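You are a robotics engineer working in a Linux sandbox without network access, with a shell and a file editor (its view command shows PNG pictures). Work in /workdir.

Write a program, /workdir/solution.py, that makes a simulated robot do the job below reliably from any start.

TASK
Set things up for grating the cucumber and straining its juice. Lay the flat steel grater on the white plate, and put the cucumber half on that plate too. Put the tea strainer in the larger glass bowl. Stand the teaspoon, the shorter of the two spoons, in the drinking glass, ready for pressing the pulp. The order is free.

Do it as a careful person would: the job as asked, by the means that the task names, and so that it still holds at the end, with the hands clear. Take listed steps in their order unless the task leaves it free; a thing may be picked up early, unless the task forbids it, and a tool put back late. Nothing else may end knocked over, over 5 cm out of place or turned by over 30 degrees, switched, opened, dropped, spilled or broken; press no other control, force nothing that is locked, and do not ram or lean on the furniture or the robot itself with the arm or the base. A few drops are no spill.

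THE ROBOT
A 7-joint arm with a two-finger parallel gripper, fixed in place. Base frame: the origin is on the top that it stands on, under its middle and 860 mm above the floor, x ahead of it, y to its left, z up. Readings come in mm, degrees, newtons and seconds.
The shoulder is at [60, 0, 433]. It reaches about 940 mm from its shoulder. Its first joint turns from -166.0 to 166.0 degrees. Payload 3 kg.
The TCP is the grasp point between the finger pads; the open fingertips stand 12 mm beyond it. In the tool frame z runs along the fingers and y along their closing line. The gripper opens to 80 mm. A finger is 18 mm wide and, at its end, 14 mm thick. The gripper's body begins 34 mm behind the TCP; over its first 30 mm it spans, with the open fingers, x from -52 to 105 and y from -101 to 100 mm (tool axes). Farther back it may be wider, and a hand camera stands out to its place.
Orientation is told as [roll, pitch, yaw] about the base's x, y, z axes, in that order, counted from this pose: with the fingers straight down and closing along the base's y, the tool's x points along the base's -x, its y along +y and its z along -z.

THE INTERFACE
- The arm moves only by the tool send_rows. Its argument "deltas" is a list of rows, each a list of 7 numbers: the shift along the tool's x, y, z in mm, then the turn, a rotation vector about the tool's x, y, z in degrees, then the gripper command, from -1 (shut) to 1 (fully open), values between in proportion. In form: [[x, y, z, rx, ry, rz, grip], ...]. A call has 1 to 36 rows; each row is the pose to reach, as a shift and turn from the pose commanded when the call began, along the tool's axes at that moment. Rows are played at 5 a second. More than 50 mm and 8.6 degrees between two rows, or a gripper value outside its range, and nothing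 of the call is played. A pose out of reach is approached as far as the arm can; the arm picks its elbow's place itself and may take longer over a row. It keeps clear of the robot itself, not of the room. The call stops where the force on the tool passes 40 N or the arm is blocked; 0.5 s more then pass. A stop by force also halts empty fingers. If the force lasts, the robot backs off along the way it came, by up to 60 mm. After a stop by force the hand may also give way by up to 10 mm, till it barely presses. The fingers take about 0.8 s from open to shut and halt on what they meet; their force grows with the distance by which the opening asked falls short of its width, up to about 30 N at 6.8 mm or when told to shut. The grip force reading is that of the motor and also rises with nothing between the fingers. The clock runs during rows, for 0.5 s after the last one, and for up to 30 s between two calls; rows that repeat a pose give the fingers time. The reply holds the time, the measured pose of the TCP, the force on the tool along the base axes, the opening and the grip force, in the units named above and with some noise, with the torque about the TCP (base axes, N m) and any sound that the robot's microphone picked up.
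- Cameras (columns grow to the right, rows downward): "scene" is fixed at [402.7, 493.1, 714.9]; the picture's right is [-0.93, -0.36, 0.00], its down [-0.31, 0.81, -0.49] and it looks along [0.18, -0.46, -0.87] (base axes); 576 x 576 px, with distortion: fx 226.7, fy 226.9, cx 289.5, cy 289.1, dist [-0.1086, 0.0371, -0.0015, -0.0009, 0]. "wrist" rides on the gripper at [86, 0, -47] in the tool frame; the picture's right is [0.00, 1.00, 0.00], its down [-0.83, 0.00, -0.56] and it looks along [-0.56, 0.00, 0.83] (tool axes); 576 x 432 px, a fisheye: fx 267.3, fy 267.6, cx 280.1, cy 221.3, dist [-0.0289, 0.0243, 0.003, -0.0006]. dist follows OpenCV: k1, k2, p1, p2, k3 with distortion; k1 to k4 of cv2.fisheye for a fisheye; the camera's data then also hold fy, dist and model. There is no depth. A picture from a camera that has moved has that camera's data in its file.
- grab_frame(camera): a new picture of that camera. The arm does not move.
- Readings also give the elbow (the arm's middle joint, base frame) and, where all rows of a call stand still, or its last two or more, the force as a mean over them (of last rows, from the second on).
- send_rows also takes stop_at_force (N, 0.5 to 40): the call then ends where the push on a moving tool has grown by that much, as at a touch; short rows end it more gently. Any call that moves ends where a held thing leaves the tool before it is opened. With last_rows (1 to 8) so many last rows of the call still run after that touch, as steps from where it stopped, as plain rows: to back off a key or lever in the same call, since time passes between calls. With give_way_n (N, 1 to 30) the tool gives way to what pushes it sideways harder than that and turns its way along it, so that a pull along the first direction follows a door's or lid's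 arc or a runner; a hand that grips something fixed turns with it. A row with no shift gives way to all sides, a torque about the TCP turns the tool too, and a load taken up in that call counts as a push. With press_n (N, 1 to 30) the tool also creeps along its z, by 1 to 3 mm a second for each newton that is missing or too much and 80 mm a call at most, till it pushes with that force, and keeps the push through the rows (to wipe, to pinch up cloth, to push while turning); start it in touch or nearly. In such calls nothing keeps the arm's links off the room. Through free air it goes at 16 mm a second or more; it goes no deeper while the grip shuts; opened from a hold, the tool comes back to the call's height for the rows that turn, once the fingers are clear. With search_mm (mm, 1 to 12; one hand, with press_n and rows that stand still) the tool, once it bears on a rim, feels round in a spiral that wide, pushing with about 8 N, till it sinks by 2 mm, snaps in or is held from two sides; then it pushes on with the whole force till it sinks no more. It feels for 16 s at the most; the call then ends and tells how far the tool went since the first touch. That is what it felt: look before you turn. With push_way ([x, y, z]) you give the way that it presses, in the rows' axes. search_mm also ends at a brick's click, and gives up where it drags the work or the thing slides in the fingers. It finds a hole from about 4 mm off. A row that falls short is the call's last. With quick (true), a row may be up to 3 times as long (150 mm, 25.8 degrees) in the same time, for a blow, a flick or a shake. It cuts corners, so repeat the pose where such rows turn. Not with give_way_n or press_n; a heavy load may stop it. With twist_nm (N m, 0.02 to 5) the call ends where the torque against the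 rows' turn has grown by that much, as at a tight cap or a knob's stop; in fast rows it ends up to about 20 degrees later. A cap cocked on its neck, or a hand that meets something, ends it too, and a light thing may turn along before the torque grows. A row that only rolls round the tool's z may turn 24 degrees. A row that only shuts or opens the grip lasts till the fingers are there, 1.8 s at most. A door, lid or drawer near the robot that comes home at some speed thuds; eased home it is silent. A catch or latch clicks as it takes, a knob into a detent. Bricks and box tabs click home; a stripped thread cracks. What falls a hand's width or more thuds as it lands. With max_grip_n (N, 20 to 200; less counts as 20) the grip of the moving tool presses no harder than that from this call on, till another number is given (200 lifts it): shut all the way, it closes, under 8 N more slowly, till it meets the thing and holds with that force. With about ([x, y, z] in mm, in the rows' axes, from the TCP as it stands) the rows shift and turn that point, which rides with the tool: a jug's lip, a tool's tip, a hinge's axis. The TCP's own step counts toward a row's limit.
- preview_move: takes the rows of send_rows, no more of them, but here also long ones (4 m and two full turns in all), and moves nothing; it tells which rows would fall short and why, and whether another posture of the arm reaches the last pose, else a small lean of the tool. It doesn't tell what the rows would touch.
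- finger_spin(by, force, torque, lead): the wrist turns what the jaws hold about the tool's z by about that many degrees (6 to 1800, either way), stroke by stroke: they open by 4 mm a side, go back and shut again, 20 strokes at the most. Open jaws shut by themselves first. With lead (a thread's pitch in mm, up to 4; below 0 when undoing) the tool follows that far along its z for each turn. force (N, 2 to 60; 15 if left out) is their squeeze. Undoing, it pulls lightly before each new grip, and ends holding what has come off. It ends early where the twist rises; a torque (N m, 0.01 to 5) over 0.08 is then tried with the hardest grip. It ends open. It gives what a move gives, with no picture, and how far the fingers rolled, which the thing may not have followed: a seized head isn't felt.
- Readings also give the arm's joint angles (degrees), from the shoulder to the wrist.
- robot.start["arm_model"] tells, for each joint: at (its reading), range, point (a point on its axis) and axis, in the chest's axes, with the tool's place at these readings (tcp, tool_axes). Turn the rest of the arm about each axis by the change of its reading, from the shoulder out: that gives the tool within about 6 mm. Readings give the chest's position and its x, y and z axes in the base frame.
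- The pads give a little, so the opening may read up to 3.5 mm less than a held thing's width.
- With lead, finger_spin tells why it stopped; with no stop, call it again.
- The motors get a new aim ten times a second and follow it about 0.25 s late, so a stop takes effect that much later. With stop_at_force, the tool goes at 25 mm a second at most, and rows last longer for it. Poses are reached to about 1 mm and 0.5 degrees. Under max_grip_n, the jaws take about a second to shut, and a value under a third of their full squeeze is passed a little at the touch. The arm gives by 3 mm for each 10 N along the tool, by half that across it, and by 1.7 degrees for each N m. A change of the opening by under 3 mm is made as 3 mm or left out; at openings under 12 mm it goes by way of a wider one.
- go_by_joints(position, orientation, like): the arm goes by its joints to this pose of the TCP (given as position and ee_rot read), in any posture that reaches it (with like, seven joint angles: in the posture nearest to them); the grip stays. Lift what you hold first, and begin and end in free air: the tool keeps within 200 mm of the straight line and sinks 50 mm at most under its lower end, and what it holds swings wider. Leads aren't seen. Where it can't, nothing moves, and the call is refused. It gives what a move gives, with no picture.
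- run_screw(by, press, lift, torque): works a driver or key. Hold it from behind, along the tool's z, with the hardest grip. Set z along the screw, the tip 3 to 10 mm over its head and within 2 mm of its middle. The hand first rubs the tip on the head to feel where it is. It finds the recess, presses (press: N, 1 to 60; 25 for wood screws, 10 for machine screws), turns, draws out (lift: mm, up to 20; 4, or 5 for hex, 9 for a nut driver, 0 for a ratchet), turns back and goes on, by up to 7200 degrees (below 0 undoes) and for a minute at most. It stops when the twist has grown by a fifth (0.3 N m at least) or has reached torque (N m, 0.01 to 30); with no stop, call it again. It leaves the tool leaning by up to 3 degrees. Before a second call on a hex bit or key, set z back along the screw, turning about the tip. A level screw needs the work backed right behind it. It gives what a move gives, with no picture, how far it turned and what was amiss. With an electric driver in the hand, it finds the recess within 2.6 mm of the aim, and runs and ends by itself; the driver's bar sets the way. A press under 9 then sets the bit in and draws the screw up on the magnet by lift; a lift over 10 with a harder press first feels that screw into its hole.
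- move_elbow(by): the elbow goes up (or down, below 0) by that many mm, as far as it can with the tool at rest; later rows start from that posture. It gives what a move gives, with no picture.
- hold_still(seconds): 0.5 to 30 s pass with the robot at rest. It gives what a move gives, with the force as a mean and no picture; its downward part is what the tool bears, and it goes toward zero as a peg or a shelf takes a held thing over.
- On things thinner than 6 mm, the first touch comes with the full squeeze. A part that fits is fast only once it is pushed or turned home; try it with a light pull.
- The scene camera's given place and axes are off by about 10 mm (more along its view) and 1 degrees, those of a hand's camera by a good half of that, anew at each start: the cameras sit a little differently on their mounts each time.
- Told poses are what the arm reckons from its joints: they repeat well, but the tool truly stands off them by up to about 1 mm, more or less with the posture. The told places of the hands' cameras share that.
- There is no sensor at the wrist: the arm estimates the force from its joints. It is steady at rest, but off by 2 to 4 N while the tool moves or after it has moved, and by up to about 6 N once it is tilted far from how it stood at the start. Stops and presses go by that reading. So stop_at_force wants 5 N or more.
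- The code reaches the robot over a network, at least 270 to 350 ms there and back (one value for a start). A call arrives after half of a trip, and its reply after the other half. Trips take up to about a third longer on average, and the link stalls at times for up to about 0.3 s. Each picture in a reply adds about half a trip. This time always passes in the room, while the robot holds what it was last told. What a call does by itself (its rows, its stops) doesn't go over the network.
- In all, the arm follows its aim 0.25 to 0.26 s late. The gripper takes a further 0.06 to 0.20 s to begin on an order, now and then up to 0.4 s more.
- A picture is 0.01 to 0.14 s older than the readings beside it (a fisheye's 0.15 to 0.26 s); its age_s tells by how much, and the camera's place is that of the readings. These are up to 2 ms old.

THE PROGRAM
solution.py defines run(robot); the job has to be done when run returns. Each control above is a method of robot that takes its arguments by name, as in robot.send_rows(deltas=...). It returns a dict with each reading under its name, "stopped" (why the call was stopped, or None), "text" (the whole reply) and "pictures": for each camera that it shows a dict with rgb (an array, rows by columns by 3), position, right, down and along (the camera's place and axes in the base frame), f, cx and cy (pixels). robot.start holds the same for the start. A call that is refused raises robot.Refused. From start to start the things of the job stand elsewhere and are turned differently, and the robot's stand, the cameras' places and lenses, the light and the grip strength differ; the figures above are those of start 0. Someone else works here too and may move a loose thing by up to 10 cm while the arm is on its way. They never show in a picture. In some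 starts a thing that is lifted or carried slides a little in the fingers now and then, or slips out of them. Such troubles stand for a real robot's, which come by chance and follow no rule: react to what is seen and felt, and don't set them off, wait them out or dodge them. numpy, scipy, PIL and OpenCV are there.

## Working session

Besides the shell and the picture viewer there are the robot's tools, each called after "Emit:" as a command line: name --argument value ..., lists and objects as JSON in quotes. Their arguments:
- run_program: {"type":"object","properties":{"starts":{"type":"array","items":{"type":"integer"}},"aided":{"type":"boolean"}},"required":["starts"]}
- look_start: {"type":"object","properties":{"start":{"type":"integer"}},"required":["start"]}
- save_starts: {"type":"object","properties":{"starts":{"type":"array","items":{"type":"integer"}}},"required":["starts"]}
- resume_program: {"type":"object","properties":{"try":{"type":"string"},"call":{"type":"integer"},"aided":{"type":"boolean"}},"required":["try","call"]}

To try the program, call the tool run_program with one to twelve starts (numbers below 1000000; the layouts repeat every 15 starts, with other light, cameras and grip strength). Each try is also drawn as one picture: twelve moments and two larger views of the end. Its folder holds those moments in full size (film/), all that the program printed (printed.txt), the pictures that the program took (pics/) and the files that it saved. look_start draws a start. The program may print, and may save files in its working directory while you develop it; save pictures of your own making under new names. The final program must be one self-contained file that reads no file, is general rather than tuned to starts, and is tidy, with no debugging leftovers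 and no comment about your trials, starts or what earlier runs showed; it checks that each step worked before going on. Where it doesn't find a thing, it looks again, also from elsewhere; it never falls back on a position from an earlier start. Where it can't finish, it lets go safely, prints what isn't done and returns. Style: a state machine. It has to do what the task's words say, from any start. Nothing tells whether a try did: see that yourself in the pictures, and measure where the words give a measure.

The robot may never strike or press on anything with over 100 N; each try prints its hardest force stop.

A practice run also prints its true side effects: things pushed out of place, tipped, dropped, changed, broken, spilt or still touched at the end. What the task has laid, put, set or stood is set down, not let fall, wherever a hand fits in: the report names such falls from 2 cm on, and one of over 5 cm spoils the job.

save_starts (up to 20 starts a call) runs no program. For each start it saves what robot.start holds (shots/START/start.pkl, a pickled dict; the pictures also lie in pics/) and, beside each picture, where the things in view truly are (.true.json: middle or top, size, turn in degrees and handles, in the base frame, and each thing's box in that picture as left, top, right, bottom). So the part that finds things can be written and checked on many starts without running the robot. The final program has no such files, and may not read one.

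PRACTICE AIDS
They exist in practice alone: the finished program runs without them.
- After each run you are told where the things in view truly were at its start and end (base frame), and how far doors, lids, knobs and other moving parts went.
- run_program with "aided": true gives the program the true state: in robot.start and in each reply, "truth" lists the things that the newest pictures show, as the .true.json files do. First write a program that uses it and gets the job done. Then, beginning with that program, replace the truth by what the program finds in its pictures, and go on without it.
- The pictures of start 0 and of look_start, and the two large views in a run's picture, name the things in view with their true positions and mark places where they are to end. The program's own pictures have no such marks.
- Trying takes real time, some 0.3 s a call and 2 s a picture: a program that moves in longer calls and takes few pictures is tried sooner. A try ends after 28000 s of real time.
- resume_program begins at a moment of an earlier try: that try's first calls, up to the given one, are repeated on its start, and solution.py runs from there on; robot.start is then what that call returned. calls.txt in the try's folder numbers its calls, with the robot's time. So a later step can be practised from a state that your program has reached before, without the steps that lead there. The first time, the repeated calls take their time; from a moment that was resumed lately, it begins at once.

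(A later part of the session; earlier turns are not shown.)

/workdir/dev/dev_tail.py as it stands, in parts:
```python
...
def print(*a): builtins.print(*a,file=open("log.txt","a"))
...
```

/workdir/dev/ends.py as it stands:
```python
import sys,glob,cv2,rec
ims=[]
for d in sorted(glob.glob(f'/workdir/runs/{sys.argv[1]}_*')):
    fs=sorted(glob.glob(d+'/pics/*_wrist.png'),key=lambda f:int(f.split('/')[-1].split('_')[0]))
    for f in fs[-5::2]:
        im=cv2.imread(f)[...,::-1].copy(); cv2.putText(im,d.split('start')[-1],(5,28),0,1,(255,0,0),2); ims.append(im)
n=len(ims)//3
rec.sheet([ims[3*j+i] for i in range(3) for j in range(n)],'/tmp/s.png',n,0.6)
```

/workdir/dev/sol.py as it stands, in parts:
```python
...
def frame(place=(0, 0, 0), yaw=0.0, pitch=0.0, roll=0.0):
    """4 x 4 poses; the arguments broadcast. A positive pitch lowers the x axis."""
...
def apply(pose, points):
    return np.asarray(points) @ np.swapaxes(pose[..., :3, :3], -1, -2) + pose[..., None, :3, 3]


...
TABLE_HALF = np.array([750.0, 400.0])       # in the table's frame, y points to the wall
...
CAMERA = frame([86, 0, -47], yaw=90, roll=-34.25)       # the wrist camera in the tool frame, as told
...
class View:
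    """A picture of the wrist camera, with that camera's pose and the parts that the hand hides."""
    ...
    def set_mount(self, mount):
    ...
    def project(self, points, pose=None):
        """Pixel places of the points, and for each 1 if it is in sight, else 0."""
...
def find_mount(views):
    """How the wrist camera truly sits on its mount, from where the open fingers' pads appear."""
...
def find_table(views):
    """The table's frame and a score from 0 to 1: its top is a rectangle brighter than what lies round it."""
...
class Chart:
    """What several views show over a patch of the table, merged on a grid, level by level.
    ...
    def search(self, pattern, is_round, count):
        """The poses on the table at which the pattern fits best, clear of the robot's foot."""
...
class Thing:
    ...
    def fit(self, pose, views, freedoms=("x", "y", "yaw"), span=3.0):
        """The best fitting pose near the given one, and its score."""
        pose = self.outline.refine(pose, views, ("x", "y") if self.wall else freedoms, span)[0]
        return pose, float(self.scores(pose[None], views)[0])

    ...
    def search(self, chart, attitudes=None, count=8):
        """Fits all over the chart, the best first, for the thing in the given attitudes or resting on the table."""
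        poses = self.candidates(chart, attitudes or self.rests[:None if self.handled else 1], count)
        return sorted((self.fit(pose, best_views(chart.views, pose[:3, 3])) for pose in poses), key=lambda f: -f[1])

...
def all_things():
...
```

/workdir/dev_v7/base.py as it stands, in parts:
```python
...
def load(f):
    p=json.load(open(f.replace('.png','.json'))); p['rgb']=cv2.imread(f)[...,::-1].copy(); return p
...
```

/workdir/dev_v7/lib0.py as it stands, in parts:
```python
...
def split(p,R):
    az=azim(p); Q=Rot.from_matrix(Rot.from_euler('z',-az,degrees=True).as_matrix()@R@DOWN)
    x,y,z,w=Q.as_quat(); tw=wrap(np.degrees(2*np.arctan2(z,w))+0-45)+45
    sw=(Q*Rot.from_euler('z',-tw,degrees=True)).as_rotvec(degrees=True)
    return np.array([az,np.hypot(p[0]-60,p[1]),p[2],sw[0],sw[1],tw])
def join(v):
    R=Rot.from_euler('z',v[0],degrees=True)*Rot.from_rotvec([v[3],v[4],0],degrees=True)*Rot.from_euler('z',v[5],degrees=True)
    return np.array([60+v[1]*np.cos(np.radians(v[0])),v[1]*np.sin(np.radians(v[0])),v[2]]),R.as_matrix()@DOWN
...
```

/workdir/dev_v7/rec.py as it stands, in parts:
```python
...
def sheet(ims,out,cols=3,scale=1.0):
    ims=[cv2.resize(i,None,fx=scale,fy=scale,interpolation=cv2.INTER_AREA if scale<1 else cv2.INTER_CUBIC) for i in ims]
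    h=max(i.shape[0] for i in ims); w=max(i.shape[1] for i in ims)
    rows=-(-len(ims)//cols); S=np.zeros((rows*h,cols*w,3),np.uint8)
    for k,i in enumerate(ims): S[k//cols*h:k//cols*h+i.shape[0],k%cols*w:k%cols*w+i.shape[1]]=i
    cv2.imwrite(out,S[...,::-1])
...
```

View /tmp/s.png

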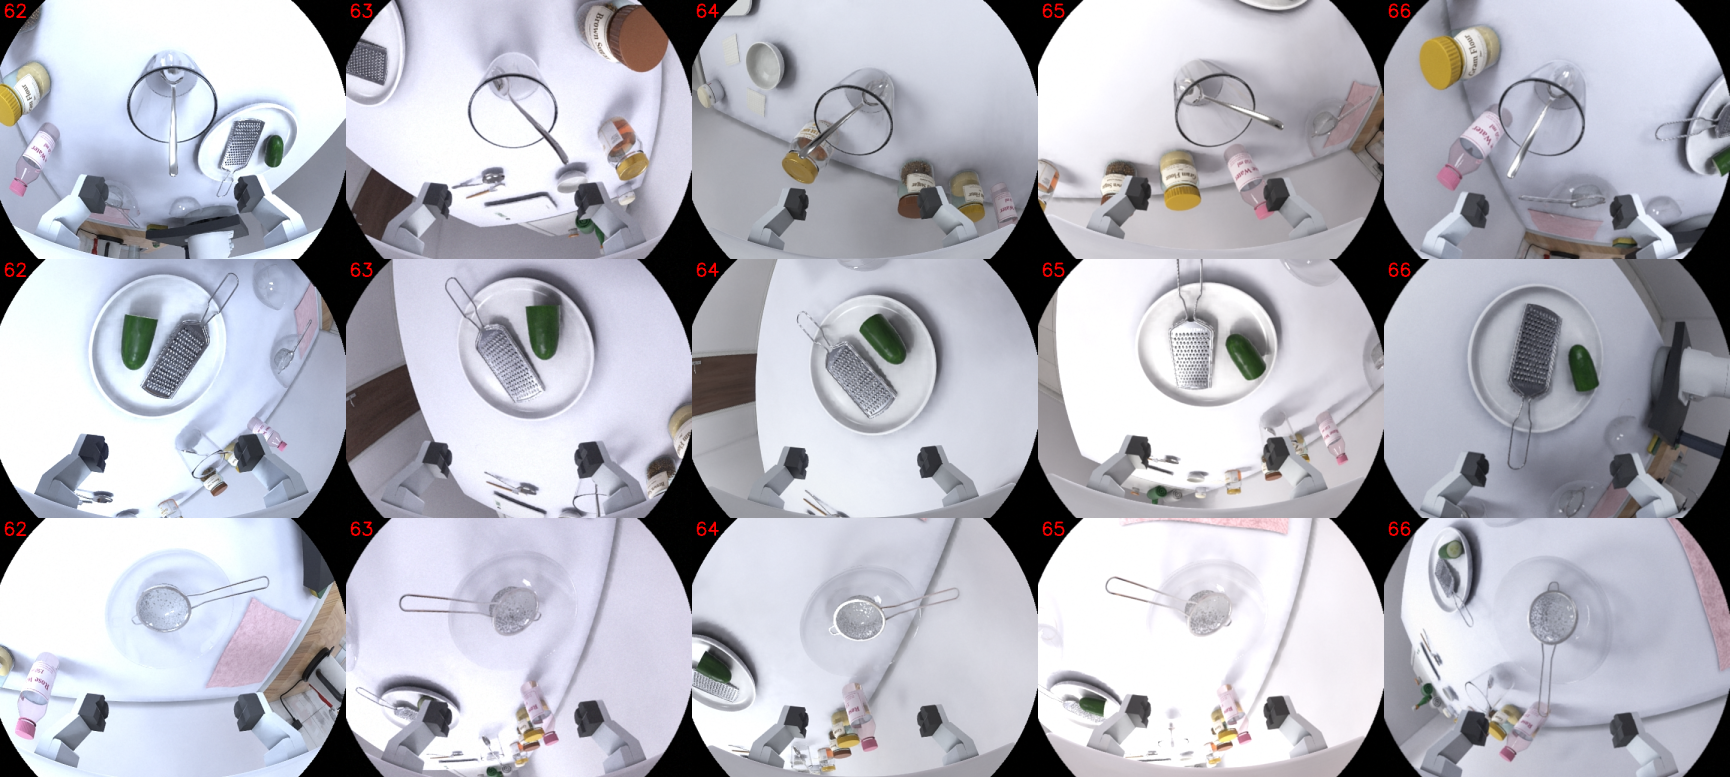

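Emit:
run_program --starts '[67,68,69,70,71]' --aided false

```text
start 67: the program ran to its end; ended at 542 s after 266 calls; force stops 0; side effects: none; picture: runs/035_start67/film.png
truly, at the start (base frame, mm): grater middle [700.0, -16.0, 2.0], turned 0.0 degrees; plate middle [500.0, 142.0, 11.0], turned 0.0 degrees; cucumber half middle [421.0, -30.0, 19.0], turned 22.0 degrees; tea strainer middle [324.0, 99.0, 24.0], turned -83.0 degrees; large glass bowl middle [172.0, 568.0, 35.0], turned -167.0 degrees; teaspoon middle [828.0, 2.0, 7.0], turned 83.0 degrees; tumbler middle [615.0, 467.0, 46.0], turned 72.0 degrees; small glass bowl middle [200.0, 202.0, 24.0], turned 0.0 degrees; lid middle [400.0, 562.0, 144.0], turned 8.0 degrees; coffee jar middle [292.0, 594.0, 617.0], turned 27.0 degrees; rose water bottle middle [400.0, 562.0, 74.0], turned 8.0 degrees; oil dropper bottle middle [390.0, 606.0, 610.0], turned -10.0 degrees; lid middle [292.0, 594.0, 659.0], turned 27.0 degrees; oil dropper bottle middle [450.0, 606.0, 610.0], turned -4.0 degrees
truly, at the end (base frame, mm): grater middle [531.0, 105.0, 18.0], turned 16.0 degrees; plate middle [500.0, 142.0, 11.0], turned 0.0 degrees; cucumber half middle [449.0, 121.0, 25.0], turned 139.0 degrees; tea strainer middle [149.0, 537.0, 57.0], turned 49.0 degrees; large glass bowl middle [172.0, 568.0, 35.0], turned -167.0 degrees; teaspoon middle [609.0, 479.0, 67.0], turned -54.0 degrees; tumbler middle [615.0, 467.0, 46.0], turned 72.0 degrees; small glass bowl middle [200.0, 202.0, 24.0], turned 0.0 degrees; lid middle [400.0, 562.0, 144.0], turned 8.0 degrees; oats jar middle [105.0, 618.0, 617.0], turned 58.0 degrees; face cloth middle [-84.0, 502.0, 3.0], its own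 corners [[-205.0, 365.0, 4.0], [44.0, 378.0, 3.0], [33.0, 630.0, 4.0], [-216.0, 617.0, 4.0]], 100% lying open; coffee jar middle [292.0, 594.0, 617.0], turned 27.0 degrees; green clay jar middle [182.0, 641.0, 617.0], turned -15.0 degrees; sponge middle [-170.0, 230.0, 16.0]; rose water bottle middle [400.0, 562.0, 74.0], turned 8.0 degrees
truly, parts that move: kitchen scale tare button slides from 0 (shut) to 2 (open) mm: -0 at the start, -0 to -0 on the way, -0 at the end; kettle switch turns from 0 (shut) to 14 (open) degrees: 0 at the start, 0 to 0 on the way, 0 at the end
DESCEND: the teaspoon does not show where it was
LIFT: the teaspoon did not come up
The teaspoon has turned in the fingers.
Done: lay the grater on the plate
Done: put the cucumber half on the plate
Done: put the tea strainer in the larger bowl
Done: stand the teaspoon in the glass

start 68: the program ran to its end; ended at 549 s after 265 calls; force stops 0; side effects: none; picture: runs/035_start68/film.png
truly, at the start (base frame, mm): grater middle [875.0, -39.0, 2.0], turned -35.0 degrees; plate middle [557.0, 322.0, 11.0], turned -151.0 degrees; cucumber half middle [655.0, -117.0, 19.0], turned 119.0 degrees; tea strainer middle [231.0, -54.0, 24.0], turned -167.0 degrees; large glass bowl middle [272.0, 482.0, 35.0], turned -152.0 degrees; teaspoon middle [851.0, 197.0, 7.0], turned 176.0 degrees; tumbler middle [820.0, 437.0, 46.0], turned 33.0 degrees; coffee jar middle [392.0, 544.0, 617.0], turned 27.0 degrees; oats jar middle [205.0, 568.0, 617.0], turned 58.0 degrees; oil dropper bottle middle [490.0, 556.0, 610.0], turned -10.0 degrees; lid middle [392.0, 544.0, 659.0], turned 27.0 degrees; lid middle [490.0, 556.0, 645.0], turned -10.0 degrees; oil dropper bottle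 middle [550.0, 556.0, 610.0], turned -4.0 degrees; lid middle [205.0, 568.0, 659.0], turned 58.0 degrees; lid middle [537.0, 550.0, 144.0], turned 8.0 degrees; lid middle [550.0, 556.0, 645.0], turned -4.0 degrees
truly, at the end (base frame, mm): grater middle [524.0, 278.0, 19.0], turned -60.0 degrees; plate middle [557.0, 322.0, 11.0], turned -151.0 degrees; cucumber half middle [526.0, 368.0, 25.0], turned 57.0 degrees; tea strainer middle [306.0, 502.0, 57.0], turned -150.0 degrees; large glass bowl middle [272.0, 482.0, 35.0], turned -152.0 degrees; teaspoon middle [811.0, 446.0, 67.0], turned -38.0 degrees; tumbler middle [820.0, 437.0, 46.0], turned 33.0 degrees; small glass bowl middle [337.0, 190.0, 24.0], turned 0.0 degrees; rice flour jar middle [98.0, 536.0, 617.0], turned 12.0 degrees; oats jar middle [205.0, 568.0, 617.0], turned 58.0 degrees; face cloth middle [16.0, 452.0, 3.0], its own corners [[-105.0, 315.0, 4.0], [144.0, 328.0, 3.0], [133.0, 580.0, 4.0], [-116.0, 567.0, 4.0]], 100% lying open; green clay jar middle [282.0, 591.0, 617.0], turned -15.0 degrees; coffee jar middle [392.0, 544.0, 617.0], turned 27.0 degrees; lid middle [98.0, 536.0, 659.0], turned 12.0 degrees; sponge middle [-70.0, 180.0, 16.0]; lid middle [205.0, 568.0, 659.0], turned 58.0 degrees
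truly, parts that move: kitchen scale tare button slides from 0 (shut) to 2 (open) mm: -0 at the start, -0 to -0 on the way, -0 at the end; kettle switch turns from 0 (shut) to 14 (open) degrees: 0 at the start, 0 to 0 on the way, 0 at the end
Done: lay the grater on the plate
Done: put the cucumber half on the plate
Done: put the tea strainer in the larger bowl
Done: stand the teaspoon in the glass

start 69: the program ran to its end; ended at 403 s after 210 calls; force stops 0; side effects: none; picture: runs/035_start69/film.png
truly, at the start (base frame, mm): grater middle [690.0, 94.0, 2.0], turned -30.0 degrees; plate middle [423.0, 226.0, 11.0], turned -166.0 degrees; cucumber half middle [547.0, 14.0, 19.0], turned 121.0 degrees; tea strainer middle [368.0, -84.0, 24.0], turned -84.0 degrees; large glass bowl middle [252.0, 531.0, 35.0], turned -68.0 degrees; teaspoon middle [699.0, 309.0, 7.0], turned -38.0 degrees; tumbler middle [676.0, 472.0, 46.0], turned 58.0 degrees; coffee jar middle [292.0, 544.0, 617.0], turned 27.0 degrees; lid middle [292.0, 544.0, 659.0], turned 27.0 degrees; oil dropper bottle middle [390.0, 556.0, 610.0], turned -10.0 degrees; lid middle [400.0, 570.0, 144.0], turned 8.0 degrees; small glass bowl middle [200.0, 210.0, 24.0], turned 0.0 degrees; lid middle [105.0, 568.0, 659.0], turned 58.0 degrees; lid middle [390.0, 556.0, 645.0], turned -10.0 degrees; oil dropper bottle middle [450.0, 556.0, 610.0], turned -4.0 degrees; lid middle [-2.0, 536.0, 659.0], turned 12.0 degrees
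truly, at the end (base frame, mm): grater middle [433.0, 178.0, 18.0], turned -15.0 degrees; plate middle [423.0, 226.0, 11.0], turned -166.0 degrees; cucumber half middle [368.0, 223.0, 25.0], turned 90.0 degrees; tea strainer middle [243.0, 492.0, 57.0], turned 80.0 degrees; large glass bowl middle [251.0, 529.0, 35.0], turned -71.0 degrees; teaspoon middle [691.0, 480.0, 67.0], turned -151.0 degrees; tumbler middle [680.0, 474.0, 46.0], turned 59.0 degrees; small glass bowl middle [200.0, 210.0, 24.0], turned 0.0 degrees; lid middle [400.0, 570.0, 144.0], turned 8.0 degrees; coffee jar middle [292.0, 544.0, 617.0], turned 27.0 degrees; oats jar middle [105.0, 568.0, 617.0], turned 58.0 degrees; green clay jar middle [182.0, 591.0, 617.0], turned -15.0 degrees; rice flour jar middle [-2.0, 536.0, 617.0], turned 12.0 degrees; rose water bottle middle [400.0, 570.0, 74.0], turned 8.0 degrees; oil dropper bottle middle [390.0, 556.0, 610.0], turned -10.0 degrees; lid middle [292.0, 544.0, 659.0], turned 27.0 degrees
truly, parts that move: kitchen scale tare button slides from 0 (shut) to 2 (open) mm: -0 at the start, -0 to -0 on the way, -0 at the end; kettle switch turns from 0 (shut) to 14 (open) degrees: 0 at the start, 0 to 0 on the way, 0 at the end
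Done: lay the grater on the plate
Done: put the cucumber half on the plate
Done: put the tea strainer in the larger bowl
Done: stand the teaspoon in the glass

start 70: the program ran to its end; ended at 2820 s after 1132 calls; force stops 1, the hardest at 40 N; side effects: none; picture: runs/035_start70/film.png
truly, at the start (base frame, mm): grater middle [-32.0, -473.0, 2.0], turned 1.0 degrees; plate middle [271.0, -56.0, 11.0], turned 12.0 degrees; cucumber half middle [-82.0, -229.0, 19.0], turned 73.0 degrees; tea strainer middle [78.0, 272.0, 24.0], turned 9.0 degrees; large glass bowl middle [563.0, 161.0, 35.0], turned -156.0 degrees; teaspoon middle [280.0, -346.0, 7.0], turned 74.0 degrees; tumbler middle [413.0, -343.0, 46.0], turned 64.0 degrees; oil dropper bottle middle [606.0, -50.0, 610.0], turned -94.0 degrees; lid middle [600.0, -29.0, 144.0], turned -82.0 degrees; oil dropper bottle middle [606.0, 10.0, 610.0], turned -100.0 degrees; clay mask jar middle [606.0, -140.0, 595.0], turned -88.0 degrees; coffee jar middle [594.0, 108.0, 617.0], turned -63.0 degrees; lid middle [606.0, -140.0, 618.0], turned -88.0 degrees; lid middle [606.0, -50.0, 645.0], turned -94.0 degrees; lid middle [606.0, 10.0, 645.0], turned -100.0 degrees; lid middle [594.0, 108.0, 659.0], turned -63.0 degrees
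truly, at the end (base frame, mm): grater middle [263.0, -9.0, 19.0], turned 46.0 degrees; plate middle [279.0, -62.0, 11.0], turned 14.0 degrees; cucumber half middle [254.0, -105.0, 25.0], turned 151.0 degrees; tea strainer middle [549.0, 123.0, 57.0], turned 70.0 degrees; large glass bowl middle [563.0, 161.0, 35.0], turned -156.0 degrees; teaspoon middle [411.0, -330.0, 67.0], turned -90.0 degrees; tumbler middle [413.0, -343.0, 46.0], turned 64.0 degrees; lid middle [605.0, -149.0, 86.0], turned -96.0 degrees; lid middle [615.0, -264.0, 86.0], turned -96.0 degrees; spoon middle [260.0, -464.0, 9.0], turned 3.0 degrees; lid middle [600.0, -29.0, 144.0], turned -82.0 degrees; clay mask jar middle [606.0, -140.0, 595.0], turned -88.0 degrees; gram flour jar middle [605.0, -149.0, 45.0], turned -96.0 degrees; brown sugar jar middle [615.0, -264.0, 45.0], turned -96.0 degrees; bag of cotton pads middle [602.0, -261.0, 670.0], turned -82.0 degrees; lid middle [606.0, -140.0, 618.0], turned -88.0 degrees
truly, parts that move: kitchen scale tare button slides from 0 (shut) to 2 (open) mm: -0 at the start, -0 to -0 on the way, -0 at the end; dial turns from 0 (shut) to 355 (open) degrees: 0 at the start, 0 to 0 on the way, 0 at the end; kettle switch turns from 0 (shut) to 14 (open) degrees: 0 at the start, 0 to 0 on the way, 0 at the end
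CARRY: the grater has slipped out
SIGHT: the grater has slipped out
SIGHT: the grater has slipped out
CARRY: the grater has slipped out
SIGHT: the grater has slipped out
The grater has turned in the fingers.
DESCEND: the grater does not show where it was
SIGHT: the grater has slipped out
CARRY: the grater has slipped out
CARRY: the grater has slipped out
GRASP: the fingers missed the grater
DESCEND: the fingers did not get down to the cucumber half
GRASP: the fingers missed the cucumber half
DESCEND: the fingers did not get down to the cucumber half
GRASP: the fingers missed the cucumber half
The tea strainer is not where it was thought to be.
The tea strainer is not where it was thought to be.
LIFT: the tea strainer has slipped out
The grater has slid in the fingers.
CARRY: no way to set the grater down
CARRY: no way to set the grater down
The cucumber half is not where it was thought to be.
Done: lay the grater on the plate
Done: put the cucumber half on the plate
Done: put the tea strainer in the larger bowl
Done: stand the teaspoon in the glass

start 71: the program ran to its end; ended at 456 s after 226 calls; force stops 0; side effects: none; picture: runs/035_start71/film.png
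truly, at the start (base frame, mm): grater middle [842.0, -41.0, 2.0], turned -99.0 degrees; plate middle [520.0, 169.0, 11.0], turned -2.0 degrees; cucumber half middle [462.0, -24.0, 19.0], turned 30.0 degrees; tea strainer middle [264.0, -41.0, 24.0], turned 131.0 degrees; large glass bowl middle [191.0, 505.0, 35.0], turned -99.0 degrees; teaspoon middle [772.0, 156.0, 7.0], turned 70.0 degrees; tumbler middle [673.0, 400.0, 46.0], turned -17.0 degrees; coffee jar middle [342.0, 544.0, 617.0], turned 27.0 degrees; oats jar middle [155.0, 568.0, 617.0], turned 58.0 degrees; green clay jar middle [232.0, 591.0, 617.0], turned -15.0 degrees; rice flour jar middle [48.0, 536.0, 617.0], turned 12.0 degrees; lid middle [450.0, 517.0, 144.0], turned 8.0 degrees; lid middle [342.0, 544.0, 659.0], turned 27.0 degrees; small glass bowl middle [250.0, 157.0, 24.0], turned 0.0 degrees; lid middle [155.0, 568.0, 659.0], turned 58.0 degrees; oil dropper bottle middle [440.0, 556.0, 610.0], turned -10.0 degrees
truly, at the end (base frame, mm): grater middle [480.0, 136.0, 19.0], turned -75.0 degrees; plate middle [520.0, 169.0, 11.0], turned -2.0 degrees; cucumber half middle [506.0, 223.0, 25.0], turned 38.0 degrees; tea strainer middle [216.0, 534.0, 57.0], turned -131.0 degrees; large glass bowl middle [191.0, 505.0, 35.0], turned -99.0 degrees; teaspoon middle [683.0, 408.0, 67.0], turned -151.0 degrees; tumbler middle [673.0, 400.0, 46.0], turned -17.0 degrees; small glass bowl middle [250.0, 157.0, 24.0], turned 0.0 degrees; oats jar middle [155.0, 568.0, 617.0], turned 58.0 degrees; face cloth middle [-34.0, 452.0, 3.0], its own corners [[-155.0, 315.0, 4.0], [94.0, 328.0, 3.0], [83.0, 580.0, 4.0], [-166.0, 567.0, 4.0]], 100% lying open; lid middle [450.0, 517.0, 144.0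], turned 8.0 degrees; green clay jar middle [232.0, 591.0, 617.0], turned -15.0 degrees; coffee jar middle [342.0, 544.0, 617.0], turned 27.0 degrees; lid middle [155.0, 568.0, 659.0], turned 58.0 degrees; sponge middle [-120.0, 180.0, 16.0]; rose water bottle middle [450.0, 517.0, 74.0], turned 8.0 degrees
truly, parts that move: kitchen scale tare button slides from 0 (shut) to 2 (open) mm: -0 at the start, -0 to -0 on the way, -0 at the end
DESCEND: the grater does not show where it was
Done: lay the grater on the plate
Done: put the cucumber half on the plate
Done: put the tea strainer in the larger bowl
Done: stand the teaspoon in the glass
```

```bash
cd /workdir/dev; python ends.py 035
```

```text
(no output)
```

View /tmp/s.png

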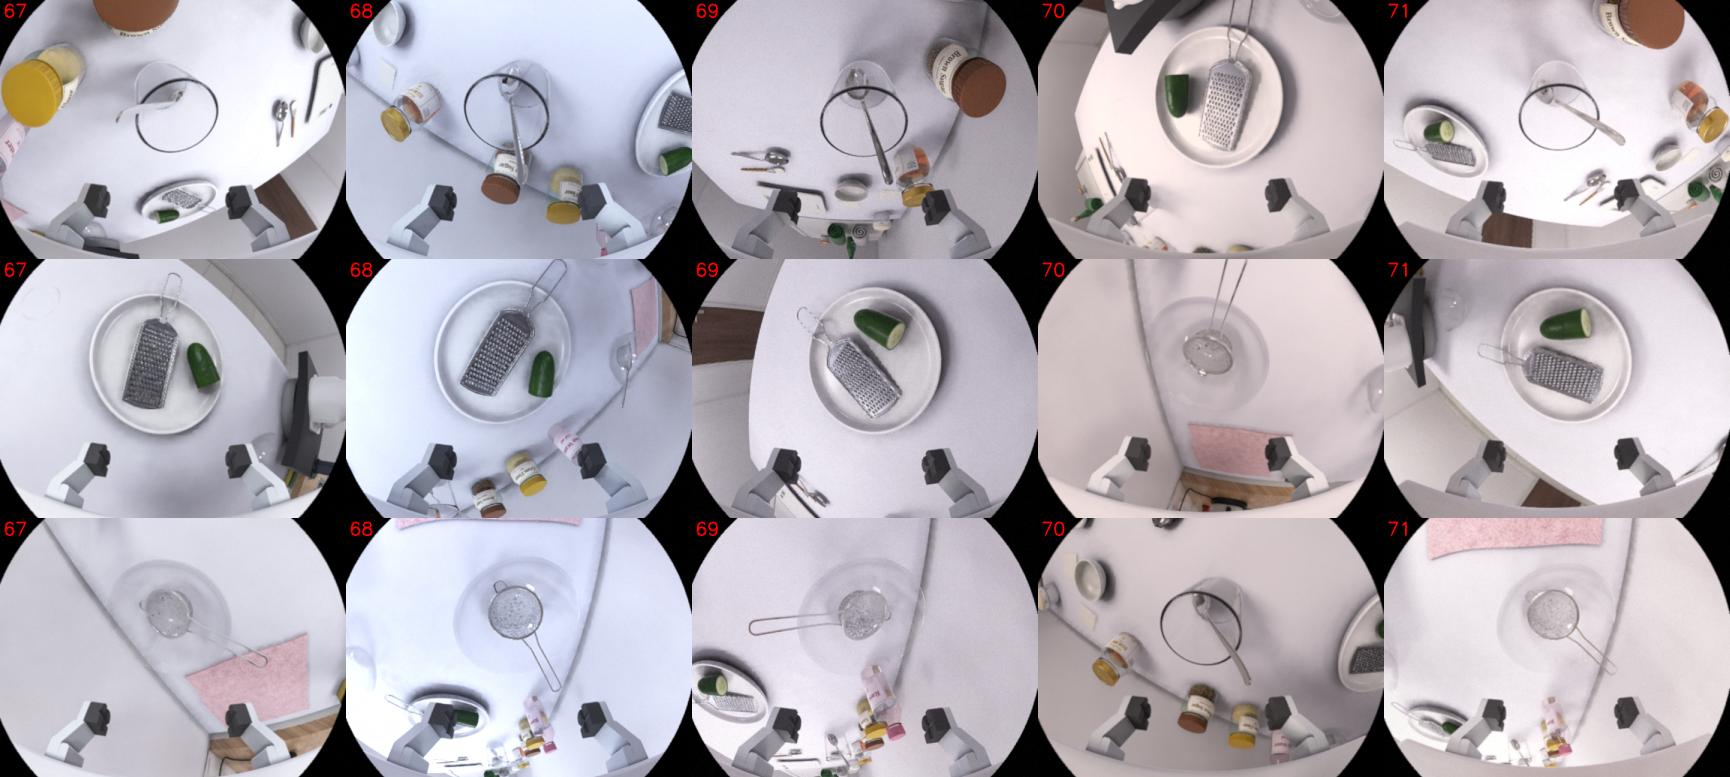

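View /workdir/runs/035_start70/film.png

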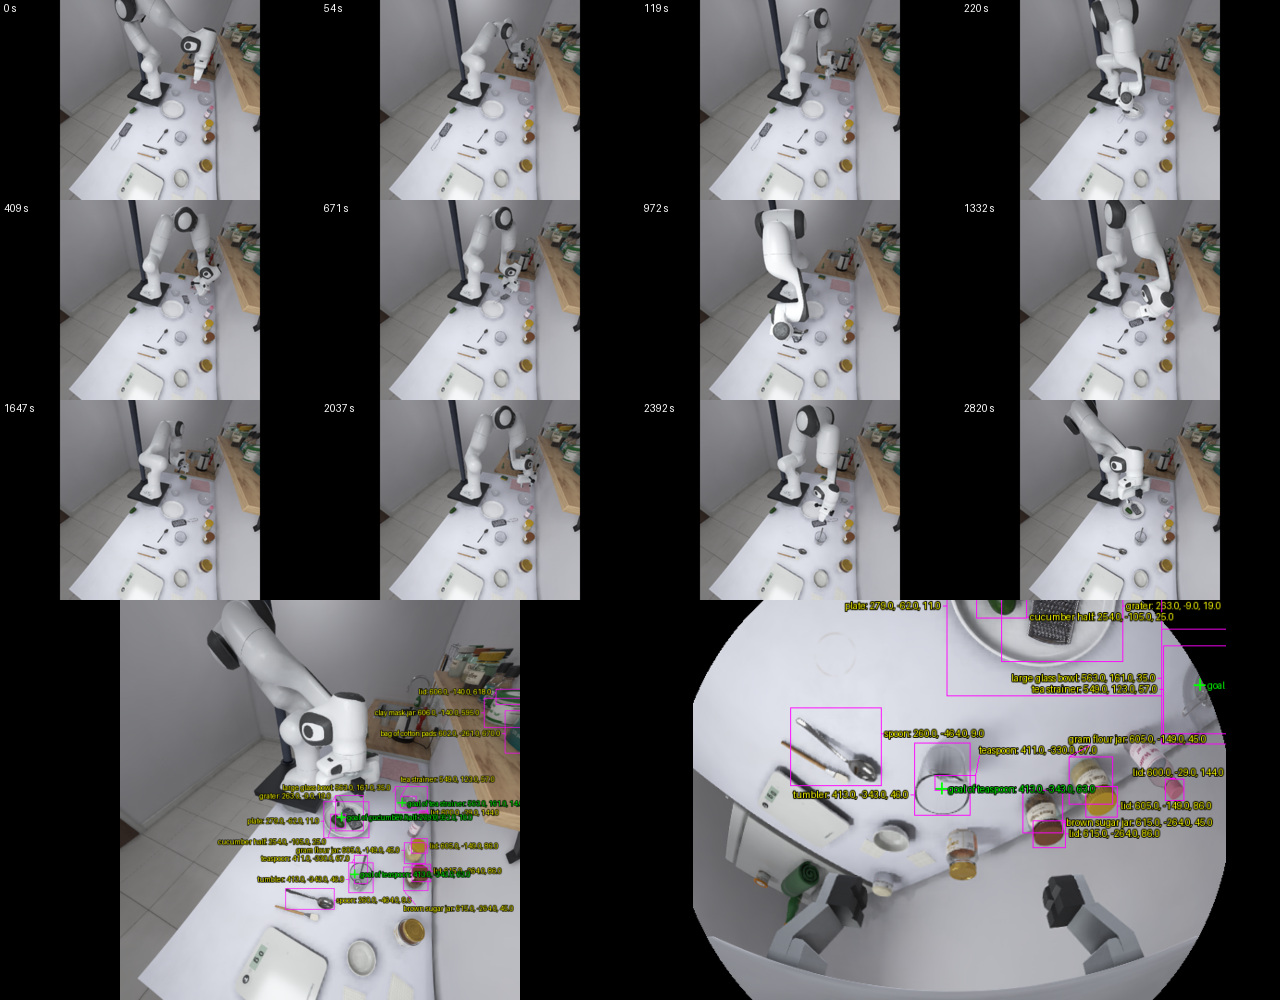

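```bash
cd /workdir/runs/035_start70; head -c 900 calls.txt; echo ...; grep -n -v -e grab_frame calls.txt | grep -i -e 'left the tool' -e '40 N' -e blocked -e passed | cut -c1-220 | head -30; cat ../../dev/t47.py | head -40
```

```text
1 1.1 s send_rows
2 3.3 s go_by_joints
3 3.7 s grab_frame
4 6.5 s go_by_joints
5 6.9 s grab_frame
6 10.0 s go_by_joints
7 10.3 s grab_frame
8 16.2 s go_by_joints
9 16.6 s grab_frame
10 19.2 s go_by_joints
11 19.6 s grab_frame
12 21.7 s go_by_joints
13 25.3 s go_by_joints
14 28.4 s go_by_joints
15 28.7 s grab_frame
16 32.5 s go_by_joints
17 32.9 s grab_frame
18 35.3 s go_by_joints
19 35.7 s grab_frame
20 38.6 s go_by_joints
21 39.0 s grab_frame
22 42.1 s go_by_joints
23 42.4 s grab_frame
24 44.5 s go_by_joints
25 44.9 s grab_frame
26 47.6 s go_by_joints
27 48.0 s grab_frame
28 50.3 s go_by_joints
29 50.6 s grab_frame
30 54.4 s go_by_joints
31 54.7 s grab_frame
32 58.3 s go_by_joints
33 58.6 s grab_frame
34 60.7 s go_by_joints
35 61.1 s grab_frame
36 63.1 s go_by_joints
37 65.2 s go_by_joints
38 65.6 s grab_frame
39 69.2 s go_by_joints
40 71.3 s go_by_joints
41 72.6 s go_by_joints
42 72.9 ...
import glob,re,sys
rows=[]
for f in sorted(glob.glob('/workdir/runs/0[123]*/log.txt')):
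    run=f.split('/')[-2]; plan=None; cur=None; t=0; thing=None
    for l in open(f):
        m=re.match(r'== (\w+) (.*?) ?call (\d+) t (\d+)',l)
        if m:
            st,thing,t=m[1],m[2],int(m[4])
            if st=='LIFT' and plan: cur=dict(run=run,thing=thing,plan=plan,t0=t,w=w,end=None)
            if cur and st in('CHOOSE','CHECK'):
                cur['dur']=t-cur['t0']; rows.append(cur); cur=None
        m=re.match(r'\s+plan \S+ (\w+) \[(.*?)\] (\S+) (\S+) a(\S+) b(\S+)',l)
        if m: plan=(m[1],int(m[2].split(',')[0]),float(m[3]),int(m[5]),int(m[6]))
        m=re.match(r'\s+shut off.* w (\S+)',l)
        if m: w=float(m[1])
        if cur and cur['end'] is None:
            if 'practice drop' in l: cur['end']='practice'
            elif 'left the tool' in l: cur['end']='SLIP '+st+' '+re.search(r'\[.*?\]',l[l.index('left'):])[0].split(',')[-1].strip(' ]')
            elif 'slipped out' in l: cur['end']='SLIP? '+st
            elif 'DANGLES' in l: cur['end']='DANGLE'
import collections
for th in('grater','cucumber half','tea strainer','teaspoon'):
    R=[r for r in rows if r['thing']==th]
    print(th,len(R),'slips',sum(str(r['end']).startswith('SLIP') for r in R),'held s',sum(r['dur'] for r in R))
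    G=collections.defaultdict(list)
    for r in R: G[(r['plan'][1],r['plan'][2],abs(r['plan'][4])>5)].append(r)
    for k,v in sorted(G.items()): print('   x,w,rolled',k,'n',len(v),'slips',sum(str(r['end']).startswith('SLIP') for r in v),'dangle',sum(r['end']=='DANGLE' for r in v),'s',sum(r['dur'] for r in v))
if len(sys.argv)>1:
  last=None
  for r in rows:
    if r['thing']==sys.argv[1]:
        if r['run']!=last: print(); print(r['run'],end=': '); last=r['run']
        print(f"x{r['plan'][1]} a{r['plan'][3]} b{r['plan'][4]} w{r['w']} {r['dur']}s {r['end'] or 'ok'}",end=' | ')
```

```bash
cd /workdir/runs/035_start70; ls pics | head -4; cat pics/$(ls pics | grep json | sed -n 5p) | head -c 600; echo; python - <<'EOF'
import json,glob,numpy as np
calls=[l.split() for l in open('calls.txt')]
g=[c for c in calls if c[3]=='grab_frame']
fs=sorted(glob.glob('pics/*_wrist.json'),key=lambda f:int(f.split('/')[-1].split('_')[0]))
print(len(g),len(fs))
fs=fs[-len(g):]
out=[]
for f,c in zip(fs,g):
    j=json.load(open(f)); p=np.array(j['position']); R=np.column_stack([j['right'],j['down'],j['along']])
    tcp=p+R@np.array([0,0.83*86-0.56*47,0.56*86+0.83*47])
    out.append(f"{f.split('/')[-1].split('_')[0]}:{float(c[1]):.0f}s{np.round(tcp).astype(int).tolist()}".replace(' ',''))
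print(' '.join(o for o in out if int(o.split(',')[-1][:-1])<100))
EOF
```

```text
000_scene.json
000_scene.png
000_wrist.json
000_wrist.png
{"position": [60.0, 247.5, 350.9], "right": [-1.0, 0.0029, 0.0026], "down": [0.0039, 0.7139, 0.7002], "along": [0.0002, 0.7002, -0.714], "f": 267.3, "cx": 280.1, "cy": 221.3, "fy": 267.6, "dist": [-0.0289, 0.0243, 0.003, -0.0006], "model": "fisheye", "age_s": 0.177}
367 368
099:172s[-34,-458,98] 103:178s[-35,-447,51] 109:186s[-35,-438,15] 111:189s[-34,-452,78] 136:285s[394,41,54] 157:337s[391,130,98] 161:344s[395,127,50] 166:352s[399,124,15] 169:355s[392,130,85] 193:437s[377,130,98] 197:443s[380,125,50] 202:452s[383,120,15] 204:455s[379,128,86] 226:533s[412,85,99] 230:540s[410,79,51] 235:548s[410,74,16] 237:551s[411,80,63] 261:605s[284,91,71] 280:672s[365,190,98] 284:678s[362,184,51] 289:687s[360,179,15] 291:690s[364,186,74] 316:772s[328,-177,56] 321:781s[323,-176,23] 323:783s[333,-178,92] 326:789s[83,-511,98] 343:840s[50,-445,98] 347:846s[49,-442,50] 371:912s[69,-560,98] 375:919s[69,-555,51] 380:928s[69,-550,15] 382:931s[69,-560,86] 400:974s[213,-350,99] 404:980s[206,-347,52] 409:989s[203,-344,15] 411:992s[209,-349,78] 439:1081s[385,185,96] 443:1088s[383,185,49] 448:1097s[383,186,13] 450:1100s[382,186,84] 457:1110s[333,285,88] 478:1165s[420,284,98] 482:1172s[425,287,51] 487:1181s[431,287,15] 489:1184s[421,287,86] 516:1266s[371,-157,65] 548:1382s[432,-116,54] 573:1456s[343,-192,54] 598:1520s[405,-213,52] 623:1567s[205,581,59] 643:1604s[205,583,66] 668:1653s[223,575,59] 689:1704s[222,573,73] 859:2057s[129,289,75] 864:2066s[124,281,36] 891:2139s[293,378,60] 897:2148s[294,379,22] 921:2216s[284,354,60] 926:2224s[285,354,22] 928:2227s[283,355,97] 934:2238s[546,115,98] 956:2280s[264,-401,98] 960:2287s[266,-394,50] 965:2295s[267,-389,15] 967:2298s[263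,-400,98] 1002:2400s[404,-160,56] 1023:2462s[292,-273,97] 1027:2468s[295,-272,51] 1032:2477s[300,-269,14] 1034:2480s[292,-275,87] 1041:2491s[333,-84,67] 1062:2556s[335,-85,67] 1065:2559s[335,-85,61] 1161:2760s[-81,-218,64] 1166:2768s[-77,-206,27] 1168:2770s[-82,-222,80] 1170:2774s[267,-220,76] 1173:2779s[233,-95,61]
```

```bash
cd /workdir/dev; cat > pics.py <<'EOF'
import sys,cv2,rec
ims=[]
for i in sys.argv[2:]:
    im=cv2.imread(f'/workdir/runs/{sys.argv[1]}/pics/{int(i):03d}_wrist.png')[...,::-1].copy(); cv2.putText(im,i,(5,28),0,1,(255,0,0),2); ims.append(im)
rec.sheet(ims,'/tmp/s.png',4,0.7)
EOF
python pics.py 035_start70 111 169 204 237 261 457 516 598 623 643 668 689
```

```text
(no output)
```

View /tmp/s.png

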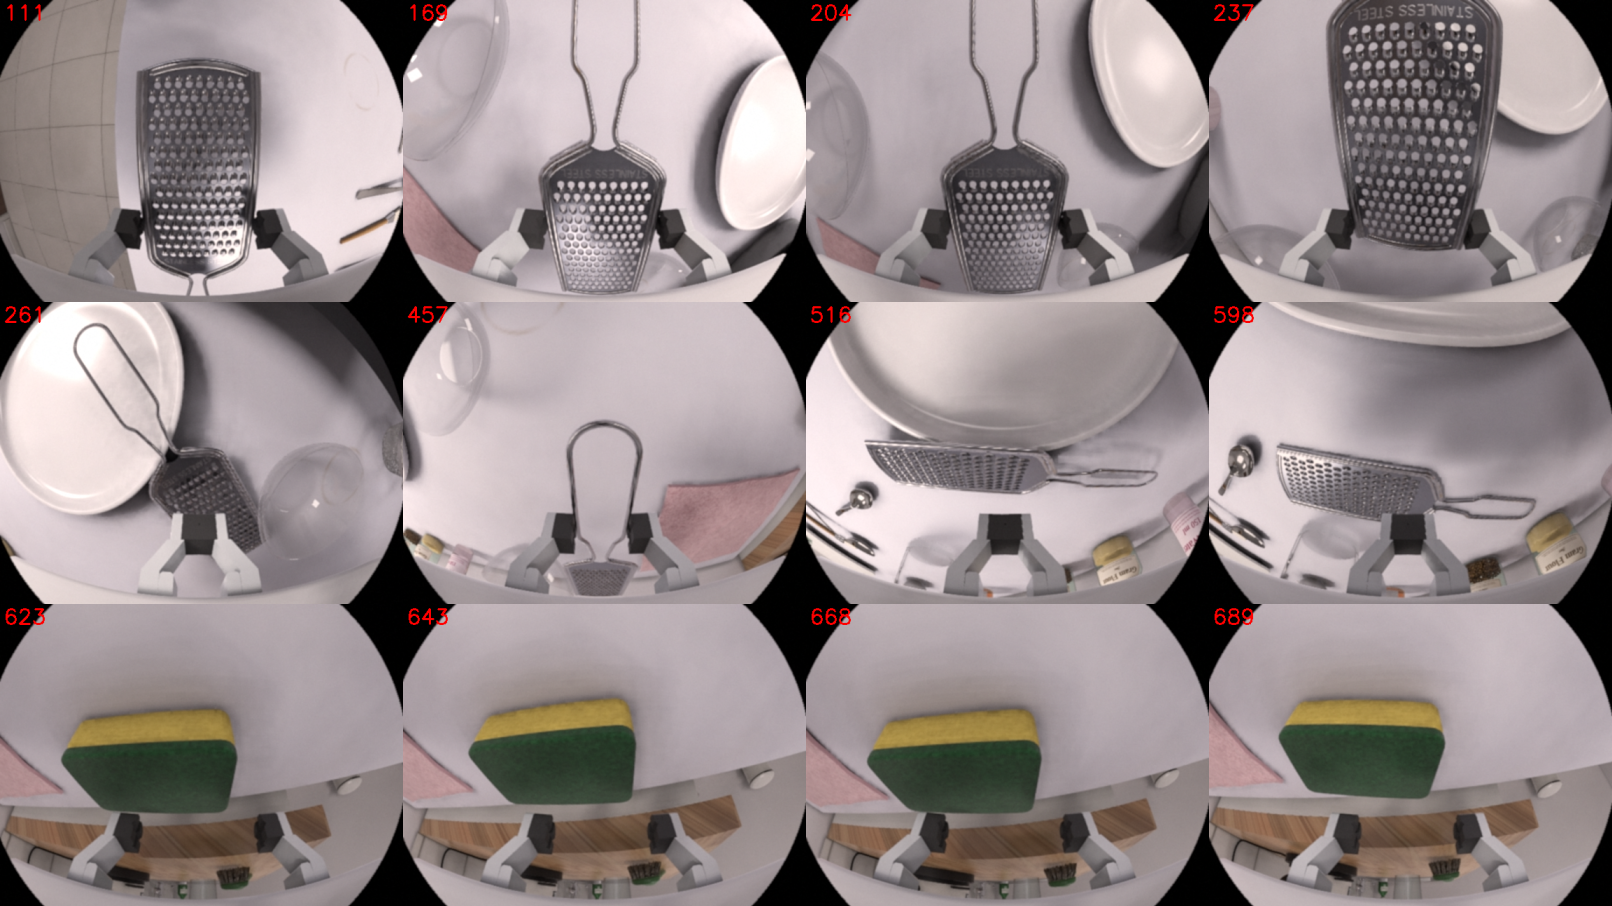

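```bash
cd /workdir/dev; cat > raw.py <<'EOF'
# views from a run's pics folder
from sol import *
import json,glob
def files(run): return sorted(glob.glob(f'/workdir/runs/{run}/pics/*_wrist.json'),key=lambda f:int(f.split('/')[-1].split('_')[0]))
def num(f): return int(f.split('/')[-1].split('_')[0])
def view(f,mount,opening=80):
    j=json.load(open(f)); j['rgb']=cv2.imread(f[:-4]+'png')[...,::-1].copy()
    v=View(j,frame(),opening,frame()); return View(j,v.told@np.linalg.inv(CAMERA),opening,mount)
def orient(run):
    vs=[view(f,frame()) for f in files(run)[1:5]]; m=find_mount(vs)
    for v in vs: v.set_mount(m)
    return m,find_table(vs)[0]
EOF
cat > t51.py <<'EOF'
from raw import *
run='035_start70'; m,table=orient(run); fs=files(run); T=all_things(); c=T['cucumber half']
vs=[view(f,m) for f in fs[5:30]]
print([(num(f),np.round(v.tool[:3,3]).astype(int).tolist()) for f,v in zip(fs[5:30],vs)])
n=[i for i,f in enumerate(fs[5:30]) if num(f)<90][-1]
for k in (n-3,n-1,n+1):
    ch=Chart(vs[:k],table,TABLE_HALF+20); print(k,[(np.round(p[:2,3]).tolist(),round(s,2)) for p,s in c.search(ch)])
true=frame((-82,-229,0),73)
print([(num(f),round(c.fit(true,[v])[1],2),round(float(v.project(apply(true,c.outline.points))[1].mean()),2)) for f,v in zip(fs[5:30],vs)])
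near=[f for f in fs if 600<num(f)<720]
for a,b in zip(near,near[1:]):
    two=[view(a,m),view(b,m)]; p,s=c.search(Chart(two,frame((200,590,0)),(150,150)))[0]; print(num(a),np.round(p[:2,3]),round(s,2),end=' | ')
EOF
python t51.py; grep -h 'find cucumber' ../runs/0[123]*/log.txt | awk '{s=$5; for(i=1;i<=NF;i++) if($i=="err") e=$(i+1); print (e<15?"T":"F"), s}' | sort | awk '{k=$1; if(k!=p){printf "\n%s ",k;p=k}; printf "%s ",$2}'; grep -h 'placed cucumber' ../runs/0[123]*/log.txt | awk '{print $5}' | sort | tr '\n' ' '
```

```text
[(13, [5, 323, 234]), (19, [24, -513, 234]), (21, [42, -669, 234]), (24, [258, -650, 234]), (26, [294, -464, 233]), (29, [299, -224, 234]), (31, [353, -13, 211]), (34, [298, 287, 234]), (36, [311, 496, 234]), (39, [448, 546, 234]), (41, [443, 306, 234]), (44, [471, 74, 234]), (47, [498, -172, 234]), (52, [431, -413, 234]), (55, [427, -653, 234]), (69, [195, 561, 133]), (72, [259, 560, 149]), (74, [397, 584, 159]), (77, [429, 604, 173]), (79, [477, 580, 151]), (82, [526, 605, 173]), (88, [358, -42, 169]), (90, [321, 56, 144]), (94, [26, -461, 175]), (96, [-68, -462, 182])]
18 [([259.0, 564.0], 0.63), ([260.0, 568.0], 0.63), ([199.0, 579.0], 0.61), ([199.0, 576.0], 0.61), ([214.0, 558.0], 0.48), ([240.0, 553.0], 0.48), ([245.0, 584.0], 0.48), ([220.0, 589.0], 0.48)]
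20 [([199.0, 576.0], 0.61), ([199.0, 579.0], 0.61), ([260.0, 568.0], 0.59), ([259.0, 564.0], 0.59), ([240.0, 553.0], 0.48), ([214.0, 558.0], 0.48), ([243.0, 585.0], 0.47), ([219.0, 589.0], 0.47)]
22 [([199.0, 576.0], 0.61), ([199.0, 579.0], 0.61), ([260.0, 568.0], 0.59), ([259.0, 564.0], 0.59), ([240.0, 553.0], 0.48), ([214.0, 558.0], 0.48), ([243.0, 585.0], 0.47), ([219.0, 589.0], 0.47)]
[(13, 0.0, 0.0), (19, 0.0, 0.05), (21, 0.5, 1.0), (24, 0.36, 0.59), (26, 0.0, 0.0), (29, 0.0, 0.0), (31, 0.0, 0.0), (34, 0.0, 0.0), (36, 0.0, 0.0), (39, 0.0, 0.0), (41, 0.0, 0.0), (44, 0.0, 0.0), (47, 0.0, 0.0), (52, 0.0, 0.0), (55, 0.0, 0.0), (69, 0.0, 0.0), (72, 0.0, 0.0), (74, 0.0, 0.0), (77, 0.0, 0.0), (79, 0.0, 0.0), (82, 0.0, 0.0), (88, 0.0, 0.0), (90, 0.0, 0.0), (94, 0.75, 1.0), (96, 0.75, 1.0)]
605 [ 50. 440.] 0.0 | 607 [258. 564.] 0.66 | 610 [200. 579.] 0.63 | 612 [200. 575.] 0.66 | 614 [201. 574.] 0.66 | 616 [203. 576.] 0.62 | 619 [203. 584.] 0.52 | 623 [217. 562.] 0.53 | 631 [ 50. 440.] 0.0 | 633 [262. 566.] 0.66 | 635 [201. 575.] 0.66 | 637 [203. 576.] 0.63 | 639 [203. 584.] 0.53 | 643 [218. 560.] 0.53 | 653 [ 50. 440.] 0.0 | 655 [221. 572.] 0.66 | 657 [220. 569.] 0.66 | 659 [221. 569.] 0.65 | 661 [221. 571.] 0.63 | 664 [222. 578.] 0.53 | 668 [236. 556.] 0.52 | 675 [ 50. 440.] 0.0 | 677 [279. 555.] 0.66 | 679 [220. 569.] 0.66 | 681 [219. 570.] 0.64 | 683 [281. 556.] 0.63 | 685 [220. 578.] 0.53 | 689 [233. 555.] 0.52 | 698 [ 50. 440.] 0.0 | 700 [237. 568.] 0.63 | 702 [235. 564.] 0.57 | 705 [273. 567.] 0.72 | 707 [232. 583.] 0.13 | 709 [247. 569.] 0.59 | 712 [247. 569.] 0.59 | 716 [ 50. 440.] 0.0 | 
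F 0.15 0.43 0.44 0.44 0.47 0.58 0.59 0.61 0.62 0.62 0.64 
T -116.0, -117.9, -133.0, -227.0, -38.2, -39.7, -393.0, -397.0, -42.6, -60.3, -686.8, -690.0, 0.43 0.43 0.43 0.48 0.56 0.76 0.76 0.76 0.79 0.82 0.85 0.85 0.85 0.86 0.86 0.87 0.87 0.88 0.89 0.89 0.90 0.90 0.90 0.90 0.92 0.92 0.93 0.93 0.93 0.94 0.94 0.95 0.95 0.95 0.95 0.95 0.95 0.95 0.96 0.96 0.96 0.96 0.97 0.97 0.97 0.97 0.97 0.97 0.98 0.98 0.98 0.98 0.98 0.98 0.98 0.98 0.98 0.98 0.98 0.99 0.99 0.99 0.99 0.99 0.99 0.99 0.99 0.99 0.99 0.99 0.99 0.99 0.99 0.99 0.99 0.99 0.99 10.9, 127.3, 0.00 0.00 0.00 0.13 0.14 0.30 0.51 0.54 0.55 0.55 0.62 0.66 0.86 0.87 0.87 0.88 0.88 0.88 0.88 0.89 0.89 0.90 0.90 0.90 0.91 0.91 0.91 0.91 0.92 0.92 0.92 0.92 0.92 0.92 0.92 0.92 0.92 0.92 0.92 0.93 0.93 0.93 0.93 0.93 0.93 0.93 0.93 0.93 0.94 0.94 0.94 0.94 0.94 0.94 0.94 0.95 0.96 0.96 0.97 0.97 0.97 0.97 0.97 0.97 0.98 0.98 0.98 0.98 0.98 0.98 0.98 0.98 0.98 0.98 0.98 0.98 0.98 0.98 0.98 0.99 0.99 0.99 0.99 0.99 0.99 0.99 0.99 0.99 0.99 0.99 0.99 0.99 0.99 0.99 0.99 0.99 0.99 0.99 
```

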